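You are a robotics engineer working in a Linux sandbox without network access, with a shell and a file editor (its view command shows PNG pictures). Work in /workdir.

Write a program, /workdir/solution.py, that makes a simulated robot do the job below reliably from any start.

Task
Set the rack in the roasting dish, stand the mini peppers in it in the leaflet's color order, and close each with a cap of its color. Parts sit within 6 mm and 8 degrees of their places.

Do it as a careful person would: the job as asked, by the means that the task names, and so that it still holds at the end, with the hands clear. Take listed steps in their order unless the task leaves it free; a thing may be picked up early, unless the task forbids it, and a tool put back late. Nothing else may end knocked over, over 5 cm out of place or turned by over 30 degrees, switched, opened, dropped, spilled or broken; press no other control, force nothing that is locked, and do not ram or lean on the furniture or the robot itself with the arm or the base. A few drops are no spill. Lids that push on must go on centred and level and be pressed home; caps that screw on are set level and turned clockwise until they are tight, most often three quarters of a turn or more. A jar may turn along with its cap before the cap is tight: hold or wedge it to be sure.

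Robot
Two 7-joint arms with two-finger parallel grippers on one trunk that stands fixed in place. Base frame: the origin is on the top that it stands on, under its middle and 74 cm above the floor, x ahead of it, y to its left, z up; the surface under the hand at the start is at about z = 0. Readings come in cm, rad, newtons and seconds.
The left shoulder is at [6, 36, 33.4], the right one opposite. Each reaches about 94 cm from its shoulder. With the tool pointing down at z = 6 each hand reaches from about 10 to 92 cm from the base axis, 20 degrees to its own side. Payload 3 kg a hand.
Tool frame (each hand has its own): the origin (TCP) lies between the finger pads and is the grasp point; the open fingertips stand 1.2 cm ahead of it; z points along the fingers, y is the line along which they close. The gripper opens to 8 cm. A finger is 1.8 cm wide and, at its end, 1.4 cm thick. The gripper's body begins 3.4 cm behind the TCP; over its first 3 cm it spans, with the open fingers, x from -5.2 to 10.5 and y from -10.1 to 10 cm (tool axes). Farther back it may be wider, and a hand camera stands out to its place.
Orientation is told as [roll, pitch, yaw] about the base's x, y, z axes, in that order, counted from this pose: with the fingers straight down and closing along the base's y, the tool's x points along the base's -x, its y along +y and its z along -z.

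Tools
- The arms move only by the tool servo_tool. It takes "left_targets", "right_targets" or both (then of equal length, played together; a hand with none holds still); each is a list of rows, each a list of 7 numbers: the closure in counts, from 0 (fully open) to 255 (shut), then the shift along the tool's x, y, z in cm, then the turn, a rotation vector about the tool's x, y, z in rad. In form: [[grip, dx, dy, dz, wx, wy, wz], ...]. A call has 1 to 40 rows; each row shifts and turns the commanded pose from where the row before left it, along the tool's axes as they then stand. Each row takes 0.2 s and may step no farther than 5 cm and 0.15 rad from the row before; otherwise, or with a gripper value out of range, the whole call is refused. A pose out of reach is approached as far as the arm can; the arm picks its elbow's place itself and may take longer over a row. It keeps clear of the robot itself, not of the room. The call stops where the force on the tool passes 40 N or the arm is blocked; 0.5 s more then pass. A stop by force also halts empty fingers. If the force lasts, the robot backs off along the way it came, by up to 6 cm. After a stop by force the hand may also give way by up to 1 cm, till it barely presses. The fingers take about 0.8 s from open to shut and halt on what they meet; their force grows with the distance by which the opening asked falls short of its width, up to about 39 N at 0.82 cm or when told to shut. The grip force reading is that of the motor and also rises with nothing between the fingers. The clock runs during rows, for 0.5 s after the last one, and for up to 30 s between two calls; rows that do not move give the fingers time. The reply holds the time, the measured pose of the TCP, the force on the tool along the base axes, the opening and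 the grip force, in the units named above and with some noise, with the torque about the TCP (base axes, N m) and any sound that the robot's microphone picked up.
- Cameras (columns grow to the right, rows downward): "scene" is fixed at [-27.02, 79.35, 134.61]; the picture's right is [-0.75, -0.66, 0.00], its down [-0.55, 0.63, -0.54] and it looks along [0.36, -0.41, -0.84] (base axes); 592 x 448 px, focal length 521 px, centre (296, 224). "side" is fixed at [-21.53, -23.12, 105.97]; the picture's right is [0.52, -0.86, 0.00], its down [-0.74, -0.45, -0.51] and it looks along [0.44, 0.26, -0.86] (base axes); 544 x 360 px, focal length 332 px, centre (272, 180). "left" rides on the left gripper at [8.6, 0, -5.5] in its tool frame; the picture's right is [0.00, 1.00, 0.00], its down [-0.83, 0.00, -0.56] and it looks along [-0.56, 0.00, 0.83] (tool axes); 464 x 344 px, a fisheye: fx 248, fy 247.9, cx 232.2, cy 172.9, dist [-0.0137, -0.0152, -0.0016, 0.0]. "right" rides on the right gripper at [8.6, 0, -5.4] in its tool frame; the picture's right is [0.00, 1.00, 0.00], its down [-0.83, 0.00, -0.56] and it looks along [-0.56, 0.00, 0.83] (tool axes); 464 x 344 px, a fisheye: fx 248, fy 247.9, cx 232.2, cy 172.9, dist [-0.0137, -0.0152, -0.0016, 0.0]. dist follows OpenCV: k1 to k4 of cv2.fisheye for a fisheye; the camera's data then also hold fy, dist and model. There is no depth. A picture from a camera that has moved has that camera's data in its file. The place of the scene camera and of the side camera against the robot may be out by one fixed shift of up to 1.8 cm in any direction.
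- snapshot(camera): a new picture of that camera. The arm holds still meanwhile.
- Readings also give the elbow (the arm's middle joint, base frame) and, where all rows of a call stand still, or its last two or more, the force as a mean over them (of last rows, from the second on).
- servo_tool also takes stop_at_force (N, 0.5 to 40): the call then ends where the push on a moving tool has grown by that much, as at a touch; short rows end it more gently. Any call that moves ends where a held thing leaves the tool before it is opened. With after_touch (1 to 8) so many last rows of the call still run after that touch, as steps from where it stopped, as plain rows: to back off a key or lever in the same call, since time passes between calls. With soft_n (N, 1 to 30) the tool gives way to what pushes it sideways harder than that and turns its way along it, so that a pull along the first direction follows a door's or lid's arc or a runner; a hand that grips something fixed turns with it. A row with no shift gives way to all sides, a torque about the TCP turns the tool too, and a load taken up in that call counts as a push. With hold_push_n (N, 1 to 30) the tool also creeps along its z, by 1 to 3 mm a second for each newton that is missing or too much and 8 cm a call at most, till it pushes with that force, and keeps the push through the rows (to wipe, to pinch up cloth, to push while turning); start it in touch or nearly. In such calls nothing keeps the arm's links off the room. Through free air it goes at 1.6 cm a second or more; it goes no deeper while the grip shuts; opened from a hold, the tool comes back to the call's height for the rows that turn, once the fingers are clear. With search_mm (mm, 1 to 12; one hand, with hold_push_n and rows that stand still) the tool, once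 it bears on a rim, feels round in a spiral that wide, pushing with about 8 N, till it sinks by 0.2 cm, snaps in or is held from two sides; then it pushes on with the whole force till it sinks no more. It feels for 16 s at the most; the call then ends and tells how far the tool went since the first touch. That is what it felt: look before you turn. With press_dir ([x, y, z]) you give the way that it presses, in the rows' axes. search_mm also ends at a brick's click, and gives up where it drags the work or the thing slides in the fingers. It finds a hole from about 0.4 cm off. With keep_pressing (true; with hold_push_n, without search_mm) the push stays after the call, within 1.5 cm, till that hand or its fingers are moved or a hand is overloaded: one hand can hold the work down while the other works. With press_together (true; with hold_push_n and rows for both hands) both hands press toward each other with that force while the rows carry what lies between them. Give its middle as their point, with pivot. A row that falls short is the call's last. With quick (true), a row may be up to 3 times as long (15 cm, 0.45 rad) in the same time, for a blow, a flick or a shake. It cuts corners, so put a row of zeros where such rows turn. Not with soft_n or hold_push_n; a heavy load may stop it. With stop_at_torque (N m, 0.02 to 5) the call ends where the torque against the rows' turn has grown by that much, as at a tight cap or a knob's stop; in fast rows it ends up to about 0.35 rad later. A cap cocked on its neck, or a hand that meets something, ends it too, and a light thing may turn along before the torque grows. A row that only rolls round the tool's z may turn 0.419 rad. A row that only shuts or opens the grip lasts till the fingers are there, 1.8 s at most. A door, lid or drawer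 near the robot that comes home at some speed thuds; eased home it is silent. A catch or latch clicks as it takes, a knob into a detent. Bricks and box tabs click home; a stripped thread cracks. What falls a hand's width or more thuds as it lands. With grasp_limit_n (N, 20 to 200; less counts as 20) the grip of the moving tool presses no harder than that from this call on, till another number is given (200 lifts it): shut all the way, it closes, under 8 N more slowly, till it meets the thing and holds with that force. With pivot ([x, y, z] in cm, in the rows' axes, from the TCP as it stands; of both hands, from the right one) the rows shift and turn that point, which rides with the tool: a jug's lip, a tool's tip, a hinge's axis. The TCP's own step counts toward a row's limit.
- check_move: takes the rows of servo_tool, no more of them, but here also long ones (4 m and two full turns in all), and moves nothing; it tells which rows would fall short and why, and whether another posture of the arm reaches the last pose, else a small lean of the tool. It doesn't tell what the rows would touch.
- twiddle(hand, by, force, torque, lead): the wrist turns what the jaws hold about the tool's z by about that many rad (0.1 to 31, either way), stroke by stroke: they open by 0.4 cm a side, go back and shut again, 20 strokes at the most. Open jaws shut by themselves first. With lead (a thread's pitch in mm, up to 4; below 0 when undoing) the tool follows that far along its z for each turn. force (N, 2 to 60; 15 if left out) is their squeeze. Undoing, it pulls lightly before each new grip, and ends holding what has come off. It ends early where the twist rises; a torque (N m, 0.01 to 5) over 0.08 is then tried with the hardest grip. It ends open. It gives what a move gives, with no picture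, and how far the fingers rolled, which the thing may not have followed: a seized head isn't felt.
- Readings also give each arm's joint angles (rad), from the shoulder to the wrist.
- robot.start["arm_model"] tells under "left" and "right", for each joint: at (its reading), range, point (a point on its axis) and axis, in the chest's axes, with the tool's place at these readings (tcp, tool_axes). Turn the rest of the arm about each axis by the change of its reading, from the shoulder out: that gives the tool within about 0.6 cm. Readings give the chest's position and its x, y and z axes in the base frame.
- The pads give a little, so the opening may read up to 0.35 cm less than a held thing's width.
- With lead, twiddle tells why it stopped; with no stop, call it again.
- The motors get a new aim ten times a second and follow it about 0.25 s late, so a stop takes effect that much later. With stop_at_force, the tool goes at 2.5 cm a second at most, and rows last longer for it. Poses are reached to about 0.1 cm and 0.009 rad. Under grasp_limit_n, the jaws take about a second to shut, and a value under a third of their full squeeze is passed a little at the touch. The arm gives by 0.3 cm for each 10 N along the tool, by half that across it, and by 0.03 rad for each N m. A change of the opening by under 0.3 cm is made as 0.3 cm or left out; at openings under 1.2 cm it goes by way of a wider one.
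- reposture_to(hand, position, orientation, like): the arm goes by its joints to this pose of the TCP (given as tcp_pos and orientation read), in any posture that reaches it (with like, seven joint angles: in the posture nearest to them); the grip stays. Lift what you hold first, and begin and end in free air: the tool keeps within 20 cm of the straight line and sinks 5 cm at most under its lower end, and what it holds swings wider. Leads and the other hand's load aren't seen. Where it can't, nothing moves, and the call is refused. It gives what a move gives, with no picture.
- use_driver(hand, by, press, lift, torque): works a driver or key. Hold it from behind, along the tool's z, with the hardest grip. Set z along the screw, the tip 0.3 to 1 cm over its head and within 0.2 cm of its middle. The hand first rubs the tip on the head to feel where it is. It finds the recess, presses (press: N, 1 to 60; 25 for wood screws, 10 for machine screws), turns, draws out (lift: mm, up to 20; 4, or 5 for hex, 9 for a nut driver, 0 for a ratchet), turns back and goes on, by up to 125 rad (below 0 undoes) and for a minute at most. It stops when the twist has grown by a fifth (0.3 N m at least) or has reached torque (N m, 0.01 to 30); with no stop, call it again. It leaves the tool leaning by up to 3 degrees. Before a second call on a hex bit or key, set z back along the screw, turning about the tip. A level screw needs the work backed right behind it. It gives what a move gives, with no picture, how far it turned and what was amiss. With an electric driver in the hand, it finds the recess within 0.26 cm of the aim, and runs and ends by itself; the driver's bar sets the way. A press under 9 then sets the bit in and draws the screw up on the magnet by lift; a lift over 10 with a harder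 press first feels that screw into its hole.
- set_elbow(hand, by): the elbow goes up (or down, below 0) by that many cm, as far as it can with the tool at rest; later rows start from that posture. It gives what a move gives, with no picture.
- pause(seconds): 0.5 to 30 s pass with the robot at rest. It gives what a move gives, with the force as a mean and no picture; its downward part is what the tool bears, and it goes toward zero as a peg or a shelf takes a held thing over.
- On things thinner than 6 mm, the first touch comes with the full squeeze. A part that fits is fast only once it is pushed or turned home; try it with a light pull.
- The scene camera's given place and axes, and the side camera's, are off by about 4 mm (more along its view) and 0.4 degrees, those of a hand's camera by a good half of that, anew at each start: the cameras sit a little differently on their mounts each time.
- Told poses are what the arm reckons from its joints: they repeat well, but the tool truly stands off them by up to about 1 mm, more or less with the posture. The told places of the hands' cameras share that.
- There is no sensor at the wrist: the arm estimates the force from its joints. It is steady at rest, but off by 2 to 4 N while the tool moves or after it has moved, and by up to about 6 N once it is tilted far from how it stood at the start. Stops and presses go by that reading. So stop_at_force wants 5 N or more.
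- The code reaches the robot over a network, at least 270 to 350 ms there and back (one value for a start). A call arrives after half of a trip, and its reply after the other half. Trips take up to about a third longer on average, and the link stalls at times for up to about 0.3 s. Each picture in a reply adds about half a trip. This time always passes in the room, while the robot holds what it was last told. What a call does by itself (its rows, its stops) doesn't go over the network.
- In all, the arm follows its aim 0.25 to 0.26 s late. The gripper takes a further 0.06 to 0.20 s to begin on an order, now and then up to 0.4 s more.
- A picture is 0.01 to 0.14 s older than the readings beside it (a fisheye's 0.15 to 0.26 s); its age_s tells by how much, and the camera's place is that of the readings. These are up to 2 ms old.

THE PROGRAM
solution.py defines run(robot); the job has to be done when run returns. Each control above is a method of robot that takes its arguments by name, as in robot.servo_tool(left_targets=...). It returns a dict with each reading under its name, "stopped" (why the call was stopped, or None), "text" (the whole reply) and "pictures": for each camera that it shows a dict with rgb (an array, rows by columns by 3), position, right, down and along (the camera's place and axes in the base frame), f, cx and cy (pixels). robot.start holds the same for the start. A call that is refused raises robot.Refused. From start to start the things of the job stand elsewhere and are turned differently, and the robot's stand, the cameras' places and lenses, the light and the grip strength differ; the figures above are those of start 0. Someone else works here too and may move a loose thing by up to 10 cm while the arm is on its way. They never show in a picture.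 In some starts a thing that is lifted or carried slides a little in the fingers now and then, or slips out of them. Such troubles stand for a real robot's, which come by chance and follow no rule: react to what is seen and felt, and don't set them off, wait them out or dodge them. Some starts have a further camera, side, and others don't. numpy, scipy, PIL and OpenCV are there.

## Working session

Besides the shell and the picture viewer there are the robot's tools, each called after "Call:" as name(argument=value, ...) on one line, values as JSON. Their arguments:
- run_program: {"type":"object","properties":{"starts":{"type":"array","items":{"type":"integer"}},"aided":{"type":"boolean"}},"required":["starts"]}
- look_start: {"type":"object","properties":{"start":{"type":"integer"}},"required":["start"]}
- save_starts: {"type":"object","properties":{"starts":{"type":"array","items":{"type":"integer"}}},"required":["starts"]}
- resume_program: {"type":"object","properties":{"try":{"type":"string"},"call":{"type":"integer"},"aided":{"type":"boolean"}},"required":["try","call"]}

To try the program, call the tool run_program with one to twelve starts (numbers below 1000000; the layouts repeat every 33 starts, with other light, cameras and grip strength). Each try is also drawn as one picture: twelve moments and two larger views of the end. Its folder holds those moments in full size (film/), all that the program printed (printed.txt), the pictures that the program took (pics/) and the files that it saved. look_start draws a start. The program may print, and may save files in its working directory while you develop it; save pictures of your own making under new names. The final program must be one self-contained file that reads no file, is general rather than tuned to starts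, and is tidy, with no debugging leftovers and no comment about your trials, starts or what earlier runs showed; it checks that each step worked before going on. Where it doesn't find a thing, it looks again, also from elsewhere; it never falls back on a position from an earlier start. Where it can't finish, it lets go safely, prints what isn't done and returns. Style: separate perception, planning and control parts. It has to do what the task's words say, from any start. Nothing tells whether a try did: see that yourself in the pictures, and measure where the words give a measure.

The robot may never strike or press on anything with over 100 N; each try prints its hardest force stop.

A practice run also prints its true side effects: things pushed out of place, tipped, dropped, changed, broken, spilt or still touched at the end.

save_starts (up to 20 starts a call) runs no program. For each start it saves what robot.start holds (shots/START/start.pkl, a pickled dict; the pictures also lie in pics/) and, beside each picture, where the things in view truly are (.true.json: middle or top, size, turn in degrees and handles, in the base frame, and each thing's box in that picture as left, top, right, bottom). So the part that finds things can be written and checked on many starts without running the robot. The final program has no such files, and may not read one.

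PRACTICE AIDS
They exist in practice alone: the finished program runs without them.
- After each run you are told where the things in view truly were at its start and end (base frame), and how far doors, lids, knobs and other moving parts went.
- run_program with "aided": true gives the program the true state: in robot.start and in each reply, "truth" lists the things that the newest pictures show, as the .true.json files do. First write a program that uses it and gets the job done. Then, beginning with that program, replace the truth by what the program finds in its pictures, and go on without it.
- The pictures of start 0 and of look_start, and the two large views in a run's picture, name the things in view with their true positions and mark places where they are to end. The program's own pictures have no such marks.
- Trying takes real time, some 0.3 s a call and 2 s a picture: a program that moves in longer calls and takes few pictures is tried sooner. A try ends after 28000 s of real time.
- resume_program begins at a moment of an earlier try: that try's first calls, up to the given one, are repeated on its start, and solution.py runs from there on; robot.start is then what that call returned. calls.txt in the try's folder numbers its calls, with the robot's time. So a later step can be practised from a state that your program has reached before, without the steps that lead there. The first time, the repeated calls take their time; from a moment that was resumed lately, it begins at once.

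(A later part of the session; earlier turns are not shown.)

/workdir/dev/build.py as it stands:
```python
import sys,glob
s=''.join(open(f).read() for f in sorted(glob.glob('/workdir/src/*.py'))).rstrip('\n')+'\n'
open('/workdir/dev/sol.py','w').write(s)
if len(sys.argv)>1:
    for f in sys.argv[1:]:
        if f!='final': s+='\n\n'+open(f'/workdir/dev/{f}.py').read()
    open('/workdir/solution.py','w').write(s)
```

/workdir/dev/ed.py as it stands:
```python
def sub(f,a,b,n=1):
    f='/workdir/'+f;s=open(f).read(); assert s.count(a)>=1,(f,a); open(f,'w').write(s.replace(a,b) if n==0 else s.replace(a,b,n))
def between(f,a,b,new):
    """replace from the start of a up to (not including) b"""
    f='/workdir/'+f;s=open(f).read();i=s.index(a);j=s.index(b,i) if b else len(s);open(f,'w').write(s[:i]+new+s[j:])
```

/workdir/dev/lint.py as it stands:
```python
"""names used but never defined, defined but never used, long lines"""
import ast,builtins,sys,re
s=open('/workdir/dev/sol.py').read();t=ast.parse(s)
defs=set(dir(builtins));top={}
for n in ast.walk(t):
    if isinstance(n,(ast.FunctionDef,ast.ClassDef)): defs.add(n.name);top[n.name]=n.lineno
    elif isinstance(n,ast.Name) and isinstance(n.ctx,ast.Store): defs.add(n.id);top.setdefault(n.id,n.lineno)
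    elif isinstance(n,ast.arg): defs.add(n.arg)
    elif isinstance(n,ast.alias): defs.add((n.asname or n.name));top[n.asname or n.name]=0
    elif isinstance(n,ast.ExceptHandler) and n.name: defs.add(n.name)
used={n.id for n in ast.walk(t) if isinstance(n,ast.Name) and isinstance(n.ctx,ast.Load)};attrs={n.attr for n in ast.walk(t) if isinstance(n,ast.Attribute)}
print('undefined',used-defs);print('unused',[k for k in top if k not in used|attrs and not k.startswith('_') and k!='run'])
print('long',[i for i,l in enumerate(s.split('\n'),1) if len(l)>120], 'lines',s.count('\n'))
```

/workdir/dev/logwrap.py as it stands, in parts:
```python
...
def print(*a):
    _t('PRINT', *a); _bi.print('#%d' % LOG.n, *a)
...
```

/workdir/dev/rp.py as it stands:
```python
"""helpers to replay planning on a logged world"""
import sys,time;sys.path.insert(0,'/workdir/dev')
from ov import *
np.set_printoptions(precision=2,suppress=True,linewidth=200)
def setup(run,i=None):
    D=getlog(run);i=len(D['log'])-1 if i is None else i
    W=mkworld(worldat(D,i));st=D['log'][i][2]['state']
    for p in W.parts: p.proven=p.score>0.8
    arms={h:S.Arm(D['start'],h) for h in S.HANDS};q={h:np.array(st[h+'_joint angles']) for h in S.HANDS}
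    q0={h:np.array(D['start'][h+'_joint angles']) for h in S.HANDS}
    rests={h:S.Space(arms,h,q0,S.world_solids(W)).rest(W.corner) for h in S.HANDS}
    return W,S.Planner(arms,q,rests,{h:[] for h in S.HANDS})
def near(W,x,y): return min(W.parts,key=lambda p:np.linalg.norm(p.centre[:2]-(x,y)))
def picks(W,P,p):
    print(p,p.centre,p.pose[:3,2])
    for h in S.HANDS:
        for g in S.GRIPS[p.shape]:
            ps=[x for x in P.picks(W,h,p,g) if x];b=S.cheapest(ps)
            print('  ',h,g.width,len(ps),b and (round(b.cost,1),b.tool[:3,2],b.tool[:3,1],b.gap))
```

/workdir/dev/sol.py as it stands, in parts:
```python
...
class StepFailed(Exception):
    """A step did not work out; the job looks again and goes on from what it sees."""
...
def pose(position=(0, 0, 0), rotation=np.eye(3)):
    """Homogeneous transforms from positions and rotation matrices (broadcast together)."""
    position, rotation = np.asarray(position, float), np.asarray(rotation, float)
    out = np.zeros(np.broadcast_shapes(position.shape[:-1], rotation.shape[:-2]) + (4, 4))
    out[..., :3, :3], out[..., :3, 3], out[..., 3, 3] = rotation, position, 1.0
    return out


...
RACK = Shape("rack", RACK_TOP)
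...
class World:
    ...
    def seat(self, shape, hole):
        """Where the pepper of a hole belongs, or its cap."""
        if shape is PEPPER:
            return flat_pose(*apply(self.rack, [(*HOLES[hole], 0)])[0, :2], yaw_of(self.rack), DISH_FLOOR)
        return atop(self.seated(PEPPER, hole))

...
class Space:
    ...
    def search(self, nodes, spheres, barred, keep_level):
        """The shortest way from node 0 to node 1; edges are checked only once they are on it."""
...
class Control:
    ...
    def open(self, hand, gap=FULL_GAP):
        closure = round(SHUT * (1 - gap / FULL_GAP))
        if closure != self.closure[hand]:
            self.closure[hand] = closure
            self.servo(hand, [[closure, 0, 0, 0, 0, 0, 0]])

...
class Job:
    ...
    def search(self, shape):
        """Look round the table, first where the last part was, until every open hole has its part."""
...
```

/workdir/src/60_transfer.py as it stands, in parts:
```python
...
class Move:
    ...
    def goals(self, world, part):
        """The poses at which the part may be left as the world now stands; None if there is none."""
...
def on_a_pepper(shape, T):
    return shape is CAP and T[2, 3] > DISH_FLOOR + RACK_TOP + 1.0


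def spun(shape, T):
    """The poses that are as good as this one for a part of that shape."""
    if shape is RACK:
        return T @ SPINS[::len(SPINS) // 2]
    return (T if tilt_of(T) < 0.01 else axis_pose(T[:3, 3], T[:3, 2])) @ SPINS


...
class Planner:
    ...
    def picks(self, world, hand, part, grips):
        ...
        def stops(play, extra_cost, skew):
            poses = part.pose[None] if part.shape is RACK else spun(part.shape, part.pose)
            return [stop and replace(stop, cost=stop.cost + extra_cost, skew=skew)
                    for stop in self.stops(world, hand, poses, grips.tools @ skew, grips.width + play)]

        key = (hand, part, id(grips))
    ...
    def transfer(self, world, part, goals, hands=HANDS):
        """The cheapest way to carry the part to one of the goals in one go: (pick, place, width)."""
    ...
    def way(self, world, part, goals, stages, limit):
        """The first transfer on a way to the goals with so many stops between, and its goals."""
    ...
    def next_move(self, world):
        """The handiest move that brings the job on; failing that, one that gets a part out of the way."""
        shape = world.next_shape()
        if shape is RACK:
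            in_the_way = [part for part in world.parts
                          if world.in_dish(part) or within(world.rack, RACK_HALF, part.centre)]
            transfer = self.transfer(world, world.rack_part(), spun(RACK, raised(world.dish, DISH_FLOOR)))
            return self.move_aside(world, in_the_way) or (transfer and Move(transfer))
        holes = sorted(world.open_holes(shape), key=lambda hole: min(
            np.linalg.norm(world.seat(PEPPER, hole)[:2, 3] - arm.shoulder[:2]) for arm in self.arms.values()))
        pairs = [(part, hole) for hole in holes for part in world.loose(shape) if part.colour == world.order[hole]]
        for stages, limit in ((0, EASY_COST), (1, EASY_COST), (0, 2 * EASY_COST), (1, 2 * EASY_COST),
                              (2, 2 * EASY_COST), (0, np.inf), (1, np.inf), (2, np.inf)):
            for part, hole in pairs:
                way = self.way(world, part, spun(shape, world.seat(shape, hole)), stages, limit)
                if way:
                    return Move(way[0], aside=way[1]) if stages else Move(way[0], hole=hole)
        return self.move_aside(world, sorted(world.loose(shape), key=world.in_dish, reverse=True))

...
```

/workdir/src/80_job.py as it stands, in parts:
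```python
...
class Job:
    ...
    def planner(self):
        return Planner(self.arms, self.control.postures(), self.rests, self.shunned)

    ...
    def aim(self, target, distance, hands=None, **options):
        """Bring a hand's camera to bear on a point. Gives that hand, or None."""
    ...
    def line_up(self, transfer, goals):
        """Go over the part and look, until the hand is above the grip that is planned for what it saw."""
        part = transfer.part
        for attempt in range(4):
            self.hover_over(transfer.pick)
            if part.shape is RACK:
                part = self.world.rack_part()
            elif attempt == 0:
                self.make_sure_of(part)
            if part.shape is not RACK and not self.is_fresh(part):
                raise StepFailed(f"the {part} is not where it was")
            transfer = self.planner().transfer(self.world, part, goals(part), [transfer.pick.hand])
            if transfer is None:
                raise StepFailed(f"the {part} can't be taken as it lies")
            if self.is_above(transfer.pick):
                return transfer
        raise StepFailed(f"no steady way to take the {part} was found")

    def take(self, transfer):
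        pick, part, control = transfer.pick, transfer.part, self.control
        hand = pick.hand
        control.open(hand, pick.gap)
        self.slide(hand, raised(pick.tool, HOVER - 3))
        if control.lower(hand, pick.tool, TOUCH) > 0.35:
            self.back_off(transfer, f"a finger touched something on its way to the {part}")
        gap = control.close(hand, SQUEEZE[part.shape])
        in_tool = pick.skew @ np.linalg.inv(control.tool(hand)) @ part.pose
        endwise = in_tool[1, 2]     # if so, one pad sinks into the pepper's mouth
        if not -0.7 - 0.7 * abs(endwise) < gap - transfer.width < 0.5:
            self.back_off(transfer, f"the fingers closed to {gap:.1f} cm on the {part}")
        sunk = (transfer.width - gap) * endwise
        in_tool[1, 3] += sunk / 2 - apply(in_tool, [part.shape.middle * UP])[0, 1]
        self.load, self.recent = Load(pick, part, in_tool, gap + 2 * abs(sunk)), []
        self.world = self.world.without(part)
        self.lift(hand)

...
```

```bash
cd /workdir && cat > dev/x.py <<'EOF'
from ed import *
sub('src/60_transfer.py',"way = self.way(world, part, spun(shape, world.seat(shape, hole)), stages, limit)","way = self.way(world, part, spun(shape, world.aim(shape, hole)), stages, limit)")
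sub('src/60_transfer.py',"""            poses = part.pose[None] if part.shape is RACK else spun(part.shape, part.pose)
""","""            poses = part.pose[None] if part.shape is RACK else spun(part.shape, part.pose)
            if on_a_pepper(part.shape, part.pose):
                poses = poses[np.abs(poses[:, 2, 1]) < 0.13]    # both pads level with its rim
""")
sub('src/80_job.py',"""            transfer = self.planner().transfer(self.world, part, goals(part), [transfer.pick.hand])
            if transfer is None:
                raise StepFailed(f"the {part} can't be taken as it lies")
""","""            pick, transfer = transfer.pick, self.planner().transfer(self.world, part, goals(part), [transfer.pick.hand])
            if transfer is None:
                self.shunned[pick.hand].append(pick.hover)
                raise StepFailed(f"the {part} can't be taken as it lies")
""")
EOF
cd dev && python3 x.py && cd .. && grep -h "close\|gap" runs/021*/trace.txt | head -30; ls runs | tail -20; cat dev/cock.py; cat dev/logwrap.py | head -120
```

```text
#1 t2 c0    repos right [34.61, -27.97, 33.67] gap 7.99 F [1.1, -1.7, -0.2]   
#3 t5 c0    repos left [36.63, 17.97, 33.61] gap 7.99 F [1.1, 0.6, 0.4]   
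#5 t8 c0    repos left [36.6, 62.06, 33.66] gap 7.99 F [0.6, -1.0, 0.0]   
#7 t15 c6    repos left [41.96, 61.0, 43.45] gap 7.99 F [-0.5, 0.1, -0.4]   
#8 t17 c6    repos right [45.37, -18.33, 29.64] gap 7.99 F [0.9, -1.3, -1.5]   
#9 t19 c6    repos right [47.41, 4.33, 21.92] gap 7.99 F [0.5, -1.4, -0.4]   
#11 t22 c6    repos right [37.68, 10.71, 21.86] gap 7.99 F [0.2, -1.5, -0.6]   
#12 t24 c6    repos right [32.84, 10.65, 20.24] gap 7.99 F [1.7, -0.5, 0.6]   
#14 t27 c6    repos right [34.55, 18.95, 21.68] gap 7.99 F [1.5, -1.8, 0.1]   
#16 t30 c6    repos right [31.97, 22.08, 21.73] gap 7.99 F [1.0, -1.2, -1.0]   
#18 t32 c7    repos right [50.75, -9.91, 35.71] gap 7.99 F [1.6, -0.5, 1.1]   
#19 t35 c7    repos right [41.95, -40.68, 43.42] gap 7.99 F [0.4, -0.7, -1.0]   
#20 t37 c7    repos left [31.8, 15.9, 21.67] gap 7.99 F [0.0, 1.3, 0.0]   
#22 t40 c7    repos left [34.43, 19.03, 21.7] gap 7.99 F [-0.4, -1.0, -0.3]   
#24 t42 c7    repos left [34.37, 26.98, 20.2] gap 7.99 F [0.2, -0.6, -0.6]   
#26 t49 c11    repos left [43.42, 42.3, 30.69] gap 7.99 F [0.4, -1.6, -1.9]   
#27 t51 c11    repos left [41.96, 61.02, 43.43] gap 7.99 F [0.4, -0.1, -0.2]   
#28 t53 c11    repos right [31.31, -24.26, 23.73] gap 7.99 F [1.0, -1.7, 0.1]   
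#30 t56 c11    repos right [31.27, -20.4, 23.63] gap 7.99 F [1.2, -1.3, -1.5]   
#32 t58 c12    repos right [41.96, -40.64, 43.41] gap 7.99 F [0.8, -1.7, -0.3]   
#33 t60 c12    repos left [45.7, 60.5, 23.68] gap 7.99 F [-0.6, -0.6, -0.6]   
#35 t63 c13    repos left [45.72, 58.7, 24.07] gap 7.99 F [-0.3, -0.1, 0.8]   
#36 t65 c13    repos left [45.68, 56.63, 23.71] gap 7.99 F [0.0, -0.5, -0.4]   
#38 t69 c14    repos left [27.31, 60.47, 13.33] gap 7.99 F [-0.1, -0.7, -0.6]   
#39 t71 c14    servo left [27.33, 60.48, 13.34] gap 4.11 F [-0.1, -0.7, -0.5]   
#41 t74 c15    servo left [27.42, 60.58, 10.39] gap 4.11 F [-1.0, 0.7, 0.6]   
#42 t77 c15    servo left [27.42, 60.58, 4.52] gap 4.11 F [0.0, -0.1, 0.4] {'stop_at_force': 8.0}  
#43 t79 c15    servo left [27.4, 60.58, 4.52] gap 1.73 F [0.3, -0.7, 2.2] {'grasp_limit_n': 40}  
#44 t81 c15    servo left [27.44, 60.6, 13.54] gap 1.73 F [-0.2, -0.2, -3.6]   
#46 t84 c15    repos left [31.22, 18.84, 13.98] gap 1.73 F [0.6, 0.7, -2.5]   
018_start16
018_start18
018_start20
018_start21
018_start22
018_start23
019_start24
019_start25
019_start26
019_start27
019_start29
019_start30
019_start31
019_start32
020_start27
020_start3
020_start32
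021_start27
021_start3
021_start32
_aim0 = World.aim
_cock = {}
def _aim(self, shape, hole):
    T = _aim0(self, shape, hole)
    if shape is CAP and hole not in _cock:
        a = hole * 2.4
        T = pose((0.55 + 0.05 * hole) * np.array([np.cos(a), np.sin(a), 0])) @ T
    return T
World.aim = _aim
_put0 = Job.put
def _put(self, goals):
    low = self.control.lower
    def lower(hand, goal, touch):
        if self.load is None or self.load.part.shape is not CAP or goal[2, 3] < 5.5 or _hole(self, goal) in _cock: return low(hand, goal, touch)
        low(hand, raised(goal, 0.35), touch)
        _cock[_hole(self, goal)] = 1
        return 0.0
    self.control.lower = lower
    try: return _put0(self, goals)
    finally: del self.control.lower
Job.put = _put

def _hole(job, goal):
    return int(np.argmin(np.linalg.norm(to_local(job.world.rack, goal[:3, 3])[:2] - HOLES, axis=1)))
import pickle as _pk, time as _tm, traceback as _tb, builtins as _bi
_run = run
_OUT = []
def _t(*a):
    _OUT.append('#%d t%.0f c%.0f ' % (LOG.n, LOG.state['t'], _tm.process_time() - _T0) + ' '.join(str(x) for x in a))
def print(*a):
    _t('PRINT', *a); _bi.print('#%d' % LOG.n, *a)
def _r(x, n=1): return np.round(np.asarray(x, float), n).tolist()
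def _p(p): return '%s c%s tilt%.0f s%.2f v%d' % (p, _r(p.centre, 2), np.degrees(tilt_of(p.pose)), p.score, len(p.views)) + ('' if p.proven else ' UNPROVEN')
def _stop(s): return '%s tcp%s z%s cost%.1f' % (s.hand, _r(s.tool[:3, 3]), _r(s.tool[:3, 2], 2), s.cost)
class _Logged:
    def __init__(s, r):
        s._r = r; s.start = r.start; s.Refused = r.Refused; s.log = []; s.state = r.start; s.n = 0; s.worlds = {}; s.qs = {}; s.likes = {}
    def __getattr__(s, name):
        def call(**kw):
            s.n += 1
            if 'like' in kw: s.likes[s.n] = kw['like']
            try: rep = getattr(s._r, name)(**kw)
            except s.Refused as e:
                _t('REFUSED', name, kw.get('hand'), _r(kw.get('position', 0)), _r(kw.get('like', 0), 2), e); raise
            if 'left_tcp_pos' in rep: s.state = rep; s.qs[s.n] = {h: rep[h + '_joint angles'] for h in HANDS}
            h = kw.get('hand') or kw.get('camera') or ('left' if 'left_targets' in kw else 'right')
            if name != 'snapshot':
                _t('  ', name[:5], h, _r(rep[h + '_tcp_pos'], 2), 'gap', rep[h + '_finger_gap'], 'F', _r(rep[h + '_ft_force']),
                   {k: v for k, v in kw.items() if k not in ('left_targets', 'right_targets', 'hand', 'position', 'orientation', 'like')} or '',
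                   'dq%s' % _r(np.array(rep[h + '_joint angles']) - kw['like'], 1) if 'like' in kw and np.abs(np.array(rep[h + '_joint angles']) - kw['like']).max() > 0.15 else '',
                   'STOP ' + rep['stopped'][:150] if rep.get('stopped') else '')
            extra = [l for l in rep['text'].split('\n') if not l.startswith(('left', 'right', 'chest', 't:', 'head', 'taken', 'stopped', 'stops so far', 'hardest press'))]
            if extra: _t('TEXT', extra)
            if name == 'snapshot':
                rep['state'] = {k: v for k, v in s.state.items() if k not in ('pictures', 'truth', 'text', 'arm_model')}
                s.log.append(('#%d' % s.n, kw['camera'], rep))
            return rep
        return call
def _wrap(cls, name, before=None, after=None):
    f = getattr(cls, name)
    def g(self, *a, **k):
        m = before and before(self, *a, **k)
        if m is not None: _t(name, m)
        out = f(self, *a, **k)
        if after:
            m = after(self, out, *a, **k)
            if m is not None: _t(name, '->', m)
        return out
    setattr(cls, name, g)
def _dump(job):
    w = job.world
    return dict(corner=w.corner, leaflet=w.leaflet, order=w.order, dish=w.dish, rack=w.rack, boards=list(w.boards), mounts=dict(job.mounts),
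                parts=[(p.shape.name, p.colour, p.pose, p.score, len(p.views)) for p in w.parts],
                load=job.load and (job.load.part.shape.name, job.load.part.colour, job.carried().pose, job.load.part.score))
def _after_look(job, view, *a, **k):
    LOG.worlds[len(LOG.log) - 1] = _dump(job); w = job.world
    m = 'pic%d %dP %dC dish%s' % (len(LOG.log) - 1, sum(p.shape is PEPPER for p in w.parts), sum(p.shape is CAP for p in w.parts), _r([*w.dish[:2, 3], np.degrees(yaw_of(w.dish))], 2))
    if w.rack is not None: m += ' rack%s' % _r([*w.rack[:3, 3], np.degrees(yaw_of(w.rack))], 2)
    if job.load: m += ' LOAD ' + _p(job.carried()) + ' intool%s' % _r(job.load.in_tool[:3, 3], 2)
    return m
_wrap(Job, 'take_in', after=_after_look)
_wrap(Job, 'clear_up', before=lambda j: str(j.world.doubts) + _after_look(j, None) if j.world.doubts else None)
_wrap(Job, 'survey', after=lambda j, o: '\n   '.join([str(j.world.order)] + [_p(p) for p in j.world.parts]))
_wrap(Job, 'take', before=lambda j, t, *a: _p(t.part) + ' | ' + _stop(t.pick) + ' | ' + _stop(t.place))
_wrap(Job, 'release', before=lambda j, *a: _p(j.carried()))
_wrap(Job, 'plan_place', after=lambda j, o, *a: _stop(o) if o else 'None')
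_wrap(Job, 'search', before=lambda j, *a: '')
_wrap(Planner, 'next_move', after=lambda j, o, *a: o and '%s hole %s cost %.1f' % (o.transfer.part, o.hole, o.transfer.cost))
_wrap(Job, 'stand_back', before=lambda j: '\n   '.join([''] + [_p(p) for p in j.world.parts]))
def run(robot):
    global LOG, _T0
    LOG = _Logged(robot); _T0 = _tm.process_time()
    try: _run(LOG)
    except Exception: print(_tb.format_exc()[-1200:])
    finally:
        _pk.dump(dict(start=robot.start, log=LOG.log, worlds=LOG.worlds, qs=LOG.qs, likes=LOG.likes), open('log.pkl', 'wb')); open('trace.txt', 'w').write('\n'.join(_OUT) + '\n')
        _bi.print('cpu %.0f' % (_tm.process_time() - _T0), 'pics', len(LOG.log), 't', LOG.state['t'])
```

```bash
cd /workdir && cat > dev/q.py <<'EOF'
import glob,re,collections
import numpy as np
res=collections.defaultdict(list)
for f in sorted(glob.glob('/workdir/runs/01[5-9]*/trace.txt')+glob.glob('/workdir/runs/02*/trace.txt')):
    cur=None
    for l in open(f):
        m=re.search(r' take (\w+) (\w+) c\[(.*?)\] tilt(\d+)',l)
        if m: cur=(m.group(2),int(m.group(4)),float(m.group(3).split(',')[2]))
        m=re.search(r"gap ([\d.]+) F.*grasp_limit",l)
        if m and cur:
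            res[cur[0]].append((float(m.group(1)),cur[1],cur[2],f.split('/')[-2],l.split()[0])); cur=None
for k,v in res.items():
    g=np.array([x[0] for x in v]); print(k,len(g),np.percentile(g,[0,1,5,25,50,75,95,99,100]).round(2))
    v.sort()
    print(v[:12]); print(v[-12:])
EOF
python3 dev/q.py
```

```text
rack 42 [0.   0.71 1.73 1.75 1.76 1.77 1.77 1.78 1.78]
[(0.0, 0, 2.4, '019_start30', '#42'), (1.73, 0, 2.4, '017_start12', '#38'), (1.73, 0, 2.4, '021_start27', '#43'), (1.74, 0, 2.4, '017_start13', '#39'), (1.74, 0, 2.4, '019_start32', '#105'), (1.74, 0, 2.4, '019_start32', '#166'), (1.75, 0, 2.4, '015_start4', '#40'), (1.75, 0, 2.4, '016_start7', '#38'), (1.75, 0, 2.4, '017_start11', '#38'), (1.75, 0, 2.4, '017_start7', '#38'), (1.75, 0, 2.4, '018_start14', '#43'), (1.76, 0, 2.4, '015_start17', '#39')]
[(1.77, 0, 2.4, '017_start8', '#39'), (1.77, 0, 2.4, '018_start16', '#41'), (1.77, 0, 2.4, '018_start23', '#43'), (1.77, 0, 2.4, '019_start25', '#42'), (1.77, 0, 2.4, '019_start27', '#43'), (1.77, 0, 2.4, '019_start29', '#43'), (1.77, 0, 2.4, '019_start32', '#42'), (1.77, 0, 2.4, '020_start27', '#43'), (1.77, 0, 2.4, '020_start32', '#42'), (1.77, 0, 2.4, '021_start32', '#41'), (1.78, 0, 2.4, '018_start20', '#42'), (1.78, 0, 2.4, '019_start24', '#41')]
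pepper 368 [0.   4.62 4.66 4.75 4.79 4.84 4.86 4.87 5.  ]
[(0.0, 1, 2.94, '018_start23', '#90'), (0.07, 2, 3.89, '015_start4', '#137'), (4.59, 88, 2.48, '015_start28', '#162'), (4.61, 86, 2.45, '018_start23', '#180'), (4.62, 1, 2.89, '018_start20', '#140'), (4.63, 1, 2.78, '016_start10', '#81'), (4.63, 1, 4.06, '019_start24', '#90'), (4.63, 3, 2.96, '015_start28', '#177'), (4.64, 1, 3.92, '018_start23', '#195'), (4.64, 1, 3.96, '018_start20', '#61'), (4.64, 1, 4.03, '018_start20', '#207'), (4.64, 4, 3.82, '019_start25', '#120')]
[(4.86, 3, 3.92, '017_start12', '#113'), (4.86, 4, 4.0, '019_start30', '#225'), (4.86, 86, 2.44, '019_start30', '#89'), (4.86, 88, 2.57, '015_start17', '#156'), (4.86, 90, 3.73, '019_start31', '#162'), (4.86, 174, 4.65, '019_start32', '#464'), (4.87, 0, 3.93, '015_start17', '#92'), (4.87, 101, 3.08, '016_start17', '#268'), (4.88, 3, 2.95, '017_start5', '#133'), (4.88, 4, 3.64, '017_start8', '#57'), (4.88, 92, 2.42, '017_start7', '#181'), (5.0, 86, 2.48, '016_start17', '#247')]
cap 308 [0.   4.06 4.42 4.45 4.49 4.52 4.55 4.56 5.07]
[(0.0, 1, 2.04, '019_start31', '#312'), (0.7, 127, 3.13, '019_start32', '#587'), (3.94, 0, 6.83, '020_start27', '#387'), (4.05, 1, 6.98, '020_start27', '#449'), (4.18, 24, 6.55, '019_start27', '#341'), (4.2, 1, 6.98, '020_start3', '#342'), (4.37, 3, 2.15, '019_start24', '#252'), (4.37, 4, 2.27, '015_start19', '#326'), (4.38, 1, 6.65, '020_start3', '#358'), (4.38, 26, 1.71, '018_start20', '#308'), (4.39, 0, 2.15, '019_start29', '#261'), (4.39, 1, 2.41, '018_start16', '#265')]
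[(4.56, 1, 2.12, '019_start27', '#293'), (4.56, 1, 2.19, '018_start23', '#241'), (4.56, 1, 2.2, '018_start22', '#220'), (4.56, 2, 2.08, '019_start27', '#214'), (4.56, 2, 2.16, '021_start27', '#449'), (4.56, 3, 2.17, '018_start14', '#305'), (4.56, 4, 2.26, '019_start27', '#257'), (4.56, 16, 6.6, '021_start27', '#218'), (4.56, 16, 6.6, '021_start27', '#480'), (4.58, 1, 2.16, '019_start30', '#285'), (4.75, 0, 6.54, '016_start7', '#341'), (5.07, 16, 6.6, '021_start27', '#279')]
```

```bash
cd /workdir && cat > dev/x.py <<'EOF'
from ed import *
sub('src/80_job.py',"< gap - transfer.width < 0.5:","< gap - transfer.width < 0.3:")
EOF
cd dev && python3 x.py && cd .. && python3 dev/build.py cock logwrap && python3 dev/lint.py
```

```text
undefined set()
unused []
long [] lines 2472
```

Call:
run_program(starts=[32,3], aided=true)

```text
start 32: the program ran to its end; ended at 903 s after 457 calls; force stops 0; side effects: none; picture: runs/022_start32/film.png
truly, at the start (base frame, cm): cream roasting dish middle [30.6, 18.5, 1.7], turned -83.0 degrees; steel pepper rack middle [29.5, 62.3, 2.5], turned -91.0 degrees; red mini pepper middle [13.5, -23.1, 2.8], turned 52.0 degrees; red pepper cap middle [52.9, 54.2, 2.9], turned -91.0 degrees; yellow mini pepper middle [32.0, -7.6, 3.8], turned -156.0 degrees; yellow pepper cap middle [44.9, 46.6, 2.9], turned -51.0 degrees; green mini pepper middle [32.6, -41.6, 2.8], turned 59.0 degrees; green pepper cap middle [44.7, 73.9, 2.9], turned 133.0 degrees; orange mini pepper middle [22.0, -24.0, 3.8], turned 34.0 degrees; orange pepper cap middle [52.9, 62.0, 2.9], turned 29.0 degrees; orange mini pepper middle [30.0, -18.7, 3.8], turned 12.0 degrees; orange pepper cap middle [58.6, 46.1, 2.3], turned -170.0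 degrees; green mini pepper middle [20.6, -8.5, 3.8], turned 163.0 degrees; green pepper cap middle [44.9, 54.3, 2.9], turned 109.0 degrees; yellow mini pepper middle [23.4, -38.4, 3.8], turned 128.0 degrees; yellow pepper cap middle [53.0, 69.8, 2.9], turned 149.0 degrees
truly, at the end (base frame, cm): cream roasting dish middle [30.6, 18.5, 1.7], turned -83.0 degrees; steel pepper rack middle [30.7, 18.4, 2.9], turned -84.0 degrees; red mini pepper middle [33.6, 30.9, 3.2], turned 4.0 degrees; red pepper cap middle [33.5, 30.8, 7.3], turned -95.0 degrees; yellow mini pepper middle [26.7, 13.9, 3.2], turned -100.0 degrees; yellow pepper cap middle [26.8, 13.9, 7.3], turned -85.0 degrees; green mini pepper middle [25.8, 21.7, 3.2], turned 27.0 degrees; green pepper cap middle [25.9, 21.6, 7.3], turned -32.0 degrees; orange mini pepper middle [25.2, 29.7, 3.2], turned 28.0 degrees; orange pepper cap middle [36.3, 7.0, 7.3], turned -176.0 degrees; orange mini pepper middle [36.2, 6.9, 3.2], turned 1.0 degrees; orange pepper cap middle [25.1, 29.8, 7.3], turned 75.0 degrees; green mini pepper middle [35.3, 15.0, 3.2], turned 160.0 degrees; green pepper cap middle [35.2, 15.2, 7.3], turned -20.0 degrees; yellow mini pepper middle [34.7, 22.7, 3.2], turned 79.0 degrees; yellow pepper cap middle [34.8, 22.8, 7.3], turned 133.0 degrees
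#143 Trying again: the fingers closed to 0.0 cm on the green pepper.
#413 Trying again: the yellow cap need not go there after all.
#457 The job is done.
cpu 88 pics 106 t 902.7

start 3: the program ran to its end; ended at 916 s after 447 calls; force stops 0; side effects: none; picture: runs/022_start3/film.png
truly, at the start (base frame, cm): cream roasting dish middle [30.3, 18.4, 1.7], turned -83.0 degrees; steel pepper rack middle [28.5, 63.0, 2.5], turned -92.0 degrees; red mini pepper middle [24.7, -22.2, 3.8], turned -7.0 degrees; red pepper cap middle [54.0, 54.9, 2.9], turned -86.0 degrees; yellow mini pepper middle [28.8, -10.1, 3.8], turned 171.0 degrees; yellow pepper cap middle [46.6, 46.7, 2.9], turned -46.0 degrees; green mini pepper middle [44.2, -38.7, 2.3], turned 66.0 degrees; green pepper cap middle [44.8, 73.3, 2.9], turned -128.0 degrees; orange mini pepper middle [17.0, -24.9, 2.8], turned -12.0 degrees; orange pepper cap middle [53.5, 62.6, 2.9], turned 34.0 degrees; orange mini pepper middle [33.6, -19.7, 3.8], turned 10.0 degrees; orange pepper cap middle [54.5, 47.2, 2.9], turned 74.0 degrees; green mini pepper middle [16.4, -11.4, 2.8], turned -80.0 degrees; green pepper cap middle [46.1, 54.4, 2.9], turned 114.0 degrees; yellow mini pepper middle [20.8, -37.1, 3.8], turned -79.0 degrees; yellow pepper cap middle [52.8, 76.7, 2.3], turned 114.0 degrees
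truly, at the end (base frame, cm): cream roasting dish middle [30.3, 18.4, 1.7], turned -83.0 degrees; steel pepper rack middle [30.4, 18.6, 2.9], turned 97.0 degrees; red mini pepper middle [33.2, 31.1, 3.2], turned -15.0 degrees; red pepper cap middle [27.9, 6.3, 7.7], turned -146.0 degrees; yellow mini pepper middle [26.8, 14.1, 3.2], turned 161.0 degrees; yellow pepper cap middle [34.1, 23.3, 7.3], turned -67.0 degrees; green mini pepper middle [35.2, 15.2, 3.2], turned 130.0 degrees; green pepper cap middle [25.7, 22.1, 7.3], turned 156.0 degrees; orange mini pepper middle [36.0, 7.3, 3.2], turned -70.0 degrees; orange pepper cap middle [24.9, 29.9, 7.3], turned -49.0 degrees; orange mini pepper middle [24.7, 29.8, 3.2], turned -7.0 degrees; orange pepper cap middle [36.1, 7.2, 7.3], turned 32.0 degrees; green mini pepper middle [25.7, 22.1, 3.2], turned -142.0 degrees; green pepper cap middle [35.2, 15.0, 7.3], turned 2.0 degrees; yellow mini pepper middle [34.2, 23.3, 3.2], turned 162.0 degrees; yellow pepper cap middle [26.6, 14.1, 7.3], turned 83.0 degrees
#48 Trying again: the fingers closed to 0.0 cm on the steel rack.
#322 Trying again: the green cap need not go there after all.
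#383 Trying again: the orange cap could not be set down there.
#413 Trying again: the green cap need not go there after all.
#447 The job is done.
cpu 92 pics 104 t 915.9
```

```bash
cd /workdir/dev && export OMP_NUM_THREADS=1 && python3 caps.py 022_start3 2>&1 | tail -80; cat caps.py
```

```text
== 022_start3
48 PRINT Trying again: the fingers closed to 0.0 cm on the steel rack.
210 release orange cap c[25.2,30.01,6.99] tilt0 s0.93 v1
213      TRUE orange [24.9, 29.9, 7.3] tilt 0 pep ([24.7, 29.8], 0)
224 release green cap c[25.2,22.6,7.21] tilt0 s0.95 v1
227      TRUE green  [25.4, 22.3, 7.7] tilt 12 pep ([25.7, 22.1], 0)
238 release red cap c[32.49,30.89,7.31] tilt0 s0.91 v1
244 take green cap c[25.15,22.55,6.6] tilt16 s0.98 v2 
252 release green cap c[25.78,22.17,6.95] tilt0 s0.95 v1
255      TRUE green  [25.7, 22.1, 7.3] tilt 0 pep ([25.7, 22.1], 0)
258 take red cap c[32.71,31.11,6.6] tilt16 s0.99 v3 
266 release red cap c[33.2,31.25,6.85] tilt0 s0.95 v1
282 release yellow cap c[26.86,13.55,7.08] tilt0 s0.94 v1
285      TRUE yellow [26.7, 13.8, 7.7] tilt 9 pep ([26.8, 14.1], 0)
294 take yellow cap c[26.84,13.83,6.6] tilt16 s0.94 v2 
302 release yellow cap c[26.69,14.15,6.86] tilt0 s0.97 v1
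305      TRUE yellow [26.6, 14.1, 7.3] tilt 0 pep ([26.8, 14.1], 0)
316 release yellow cap c[34.87,22.84,7.3] tilt0 s0.93 v1
319      TRUE yellow [34.5, 23.1, 7.7] tilt 13 pep ([34.3, 23.3], 0)
322 PRINT Trying again: the green cap need not go there after all.
330 take yellow cap c[34.76,23.19,6.6] tilt16 s0.95 v2 
338 release yellow cap c[34.18,23.38,6.67] tilt0 s0.93 v1
341      TRUE yellow [34.1, 23.3, 7.3] tilt 0 pep ([34.2, 23.3], 0)
354 release green cap c[35.04,15.98,7.19] tilt0 s0.96 v1
357      TRUE green  [35.1, 15.5, 7.7] tilt 12 pep ([35.2, 15.2], 0)
370 release red cap c[28.23,6.79,7.18] tilt0 s0.96 v1
373      TRUE red pe [27.9, 6.3, 7.7] tilt 9 pep []
383 PRINT Trying again: the orange cap could not be set down there.
386 release orange cap c[53.9,47.9,2.2] tilt0 s0.81 v1
406 release orange cap c[35.7,6.55,7.18] tilt0 s0.98 v1
409      TRUE orange [35.8, 6.9, 7.8] tilt 14 pep ([36.0, 7.3], 0)
413 PRINT Trying again: the green cap need not go there after all.
415 take green cap c[35.02,16.04,6.6] tilt16 s0.99 v3 
423 release green cap c[35.27,15.07,6.78] tilt0 s0.95 v1
426      TRUE green  [35.2, 15.0, 7.3] tilt 0 pep ([35.2, 15.2], 0)
432 take orange cap c[35.77,6.83,6.6] tilt16 s0.94 v2 
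440 release orange cap c[36.2,7.2,6.84] tilt0 s0.97 v1
443      TRUE orange [36.1, 7.2, 7.3] tilt 0 pep ([36.0, 7.3], 0)
447 PRINT The job is done.
"""caps.py RUN...: what happened to the caps on peppers"""
from rp import *
import re
for run in sys.argv[1:]:
    D=getlog(run);print('==',run);ev=[]
    for l in open(f'/workdir/runs/{run}/trace.txt'):
        m=re.match(r'#(\d+) t\d+ c\d+ (square|pinch|release \w+ cap|take \w+ cap|PRINT)(.*)',l)
        if m and not (m[2].startswith('take') and float(re.search(r'c\[[^,]*,[^,]*, ([^\]]*)\]',l)[1])<5): ev.append((int(m[1]),1,(m[2]+m[3].split('|')[0]).replace(', ',',')[:125]))
    last={}
    for i,(t,h,r) in enumerate(D['log']):
        tr=r.get('truth') or []
        for x in tr:
            if 'cap' in x['name'] and 5.5<x['centre'][2]<9.5:
                peps=[p for p in tr if 'mini' in p['name'] and np.linalg.norm(np.subtract(p['centre'],x['centre'])[:2])<2.5]
                key=(round(x['centre'][0]/8+.1),round(x['centre'][1]/8+.1));val=(tuple(x['centre']),x['tilt'])
                if last.get(key)!=val: last[key]=val;ev.append((int(t[1:]),0,f"     TRUE {x['name'][:6]} {x['centre']} tilt {x['tilt']} pep {peps and (peps[0]['centre'][:2],peps[0]['tilt'])}"))
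    for e in sorted(ev): print(e[0],e[2])
```

```bash
cd /workdir && grep -n "PRINT\| take \|release\|next_move" runs/022_start3/trace.txt | tail -60 | cut -c1-190
```

```text
223:#167 t357 c49 take red pepper c[33.59, -27.56, 3.92] tilt0 s1.00 v3 | right tcp[33.7, -27.6, 5.3] z[-0.35, 0.04, -0.94] cost0.5 | right tcp[27.7, 6.1, 4.7] z[-0.32, 0.13, -0.94] cost2.1
234:#175 t378 c49 release red pepper c[27.77, 6.18, 3.22] tilt0 s0.97 v1
238:#178 t381 c50 next_move -> orange pepper hole 7 cost 5.1
244:#183 t392 c51 take orange pepper c[17.18, -24.7, 2.92] tilt3 s0.98 v3 | left tcp[17.2, -24.6, 4.3] z[-0.24, -0.19, -0.95] cost1.1 | left tcp[36.3, 7.1, 4.7] z[-0.32, 0.13, -0.94] cost1.7
256:#192 t413 c51 release orange pepper c[36.17, 7.13, 3.49] tilt0 s0.96 v1
260:#195 t417 c52 next_move -> orange cap hole 0 cost 6.0
267:#201 t429 c54 take orange cap c[53.5, 62.82, 2.23] tilt1 s0.98 v3 | left tcp[53.5, 62.8, 3.0] z[-0.17, -0.61, -0.77] cost1.0 | left tcp[25.3, 29.9, 7.3] z[-0.64, 0.08, -0.77] cost2.7
279:#210 t450 c54 release orange cap c[25.2, 30.01, 6.99] tilt0 s0.93 v1
283:#213 t454 c55 next_move -> green cap hole 1 cost 4.2
287:#216 t461 c55 take green cap c[44.78, 73.49, 2.2] tilt3 s1.00 v3 | left tcp[44.7, 73.4, 2.9] z[-0.33, -0.31, -0.89] cost0.5 | left tcp[25.2, 22.5, 7.2] z[-0.46, 0.2, -0.87] cost2.6
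298:#224 t481 c56 release green cap c[25.2, 22.6, 7.21] tilt0 s0.95 v1
302:#227 t484 c56 next_move -> red cap hole 4 cost 4.3
306:#230 t489 c57 take red cap c[45.66, 62.39, 2.27] tilt0 s0.98 v3 | left tcp[45.6, 62.4, 2.9] z[-0.43, 0.25, -0.87] cost0.6 | left tcp[32.4, 31.0, 7.2] z[-0.48, -0.13, -0.87] cost2.3
317:#238 t510 c57 release red cap c[32.49, 30.89, 7.31] tilt0 s0.91 v1
321:#241 t513 c59 next_move -> green cap hole 1 cost 4.4
325:#244 t518 c59 take green cap c[25.15, 22.55, 6.6] tilt16 s0.98 v2 | left tcp[25.4, 22.4, 7.7] z[-0.74, 0.37, -0.56] cost1.5 | left tcp[25.7, 22.1, 7.7] z[-0.5, 0.4, -0.77] cost0.9
336:#252 t537 c60 release green cap c[25.78, 22.17, 6.95] tilt0 s0.95 v1
340:#255 t540 c61 next_move -> red cap hole 4 cost 3.8
344:#258 t545 c62 take red cap c[32.71, 31.11, 6.6] tilt16 s0.99 v3 | left tcp[33.0, 31.1, 7.7] z[-0.71, -0.08, -0.7] cost1.2 | left tcp[33.2, 31.1, 7.6] z[-0.5, -0.0, -0.87] cost0.7
355:#266 t564 c62 release red cap c[33.2, 31.25, 6.85] tilt0 s0.95 v1
359:#269 t567 c63 next_move -> yellow cap hole 2 cost 4.0
364:#273 t575 c63 take yellow cap c[52.87, 76.46, 1.68] tilt19 s0.99 v3 | left tcp[52.8, 76.7, 2.2] z[-0.01, 0.02, -1.0] cost0.2 | left tcp[26.8, 13.5, 7.1] z[-0.06, 0.34, -0.94] cost2.5
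376:#282 t598 c64 release yellow cap c[26.86, 13.55, 7.08] tilt0 s0.94 v1
380:#285 t601 c65 next_move -> yellow cap hole 2 cost 1.2
390:#294 t616 c67 take yellow cap c[26.84, 13.83, 6.6] tilt16 s0.94 v2 | left tcp[26.8, 14.2, 7.6] z[-0.03, 0.25, -0.97] cost1.0 | left tcp[26.7, 14.1, 7.6] z[0.03, 0.5, -0.87] cost0.9
401:#302 t636 c68 release yellow cap c[26.69, 14.15, 6.86] tilt0 s0.97 v1
405:#305 t640 c69 next_move -> yellow cap hole 5 cost 3.8
409:#308 t645 c69 take yellow cap c[46.58, 46.89, 2.3] tilt4 s0.85 v3 | left tcp[46.5, 46.9, 2.9] z[-0.11, -0.13, -0.99] cost0.8 | left tcp[34.9, 22.9, 7.1] z[-0.11, 0.13, -0.98] cost1.8
420:#316 t665 c70 release yellow cap c[34.87, 22.84, 7.3] tilt0 s0.93 v1
424:#319 t668 c71 next_move -> green cap hole 1 cost 4.2
428:#322 t673 c71 PRINT Trying again: the green cap need not go there after all.
429:#322 t673 c72 next_move -> yellow cap hole 5 cost 3.5
438:#330 t687 c74 take yellow cap c[34.76, 23.19, 6.6] tilt16 s0.95 v2 | left tcp[34.5, 23.4, 7.6] z[-0.21, 0.13, -0.97] cost0.4 | left tcp[34.2, 23.3, 7.6] z[-0.41, 0.28, -0.87] cost0.9
449:#338 t707 c75 release yellow cap c[34.18, 23.38, 6.67] tilt0 s0.93 v1
453:#341 t710 c76 next_move -> green cap hole 1 cost 4.3
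457:#344 t715 c77 next_move -> green cap hole 6 cost 3.6
460:#346 t718 c77 take green cap c[46.21, 54.63, 2.32] tilt3 s0.98 v3 | left tcp[46.2, 54.6, 2.9] z[-0.01, 0.05, -1.0] cost0.5 | left tcp[35.0, 16.0, 7.1] z[0.0, 0.0, -1.0] cost1.8
471:#354 t738 c78 release green cap c[35.04, 15.98, 7.19] tilt0 s0.96 v1
475:#357 t742 c79 next_move -> red cap hole 3 cost 3.3
480:#361 t748 c79 take red cap c[54.08, 55.14, 2.24] tilt2 s0.95 v3 | left tcp[54.1, 55.1, 2.8] z[0.0, 0.03, -1.0] cost0.3 | left tcp[28.2, 6.7, 7.1] z[0.0, 0.0, -1.0] cost1.8
492:#370 t769 c80 release red cap c[28.23, 6.79, 7.18] tilt0 s0.96 v1
496:#373 t773 c80 next_move -> green cap hole 1 cost 5.3
500:#376 t778 c81 next_move -> orange cap hole 7 cost 4.4
504:#379 t784 c82 take orange cap c[54.58, 47.38, 2.14] tilt0 s0.97 v3 | left tcp[54.6, 47.4, 2.7] z[0.0, 0.01, -1.0] cost0.3 | left tcp[35.7, 6.5, 7.1] z[0.0, 0.0, -1.0] cost2.1
510:#383 t794 c82 PRINT Trying again: the orange cap could not be set down there.
517:#386 t802 c82 release orange cap c[53.9, 47.9, 2.2] tilt0 s0.81 v1
521:#389 t805 c83 next_move -> orange cap hole 7 cost 2.3
530:#397 t816 c84 take orange cap c[53.79, 47.95, 2.19] tilt1 s0.99 v3 | left tcp[53.8, 47.9, 2.7] z[-0.01, 0.02, -1.0] cost0.2 | left tcp[35.7, 6.5, 7.1] z[0.0, 0.0, -1.0] cost2.0
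542:#406 t838 c84 release orange cap c[35.7, 6.55, 7.18] tilt0 s0.98 v1
546:#409 t841 c85 next_move -> green cap hole 1 cost 4.9
551:#413 t848 c85 PRINT Trying again: the green cap need not go there after all.
552:#413 t848 c86 next_move -> green cap hole 6 cost 3.3
555:#415 t851 c87 take green cap c[35.02, 16.04, 6.6] tilt16 s0.99 v3 | left tcp[35.1, 15.8, 7.5] z[-0.07, 0.26, -0.96] cost0.3 | left tcp[35.2, 15.2, 7.5] z[0.0, 0.0, -1.0] cost0.3
566:#423 t870 c87 release green cap c[35.27, 15.07, 6.78] tilt0 s0.95 v1
570:#426 t873 c88 next_move -> green cap hole 1 cost 4.5
574:#429 t878 c89 next_move -> orange cap hole 7 cost 3.3
578:#432 t884 c90 take orange cap c[35.77, 6.83, 6.6] tilt16 s0.94 v2 | left tcp[35.9, 7.1, 7.5] z[-0.04, -0.09, -1.0] cost0.3 | left tcp[36.1, 7.3, 7.5] z[0.04, 0.17, -0.98] cost0.3
589:#440 t904 c90 release orange cap c[36.2, 7.2, 6.84] tilt0 s0.97 v1
593:#443 t908 c91 next_move -> green cap hole 6 cost 2.6
618:#447 t916 c92 PRINT The job is done.
```

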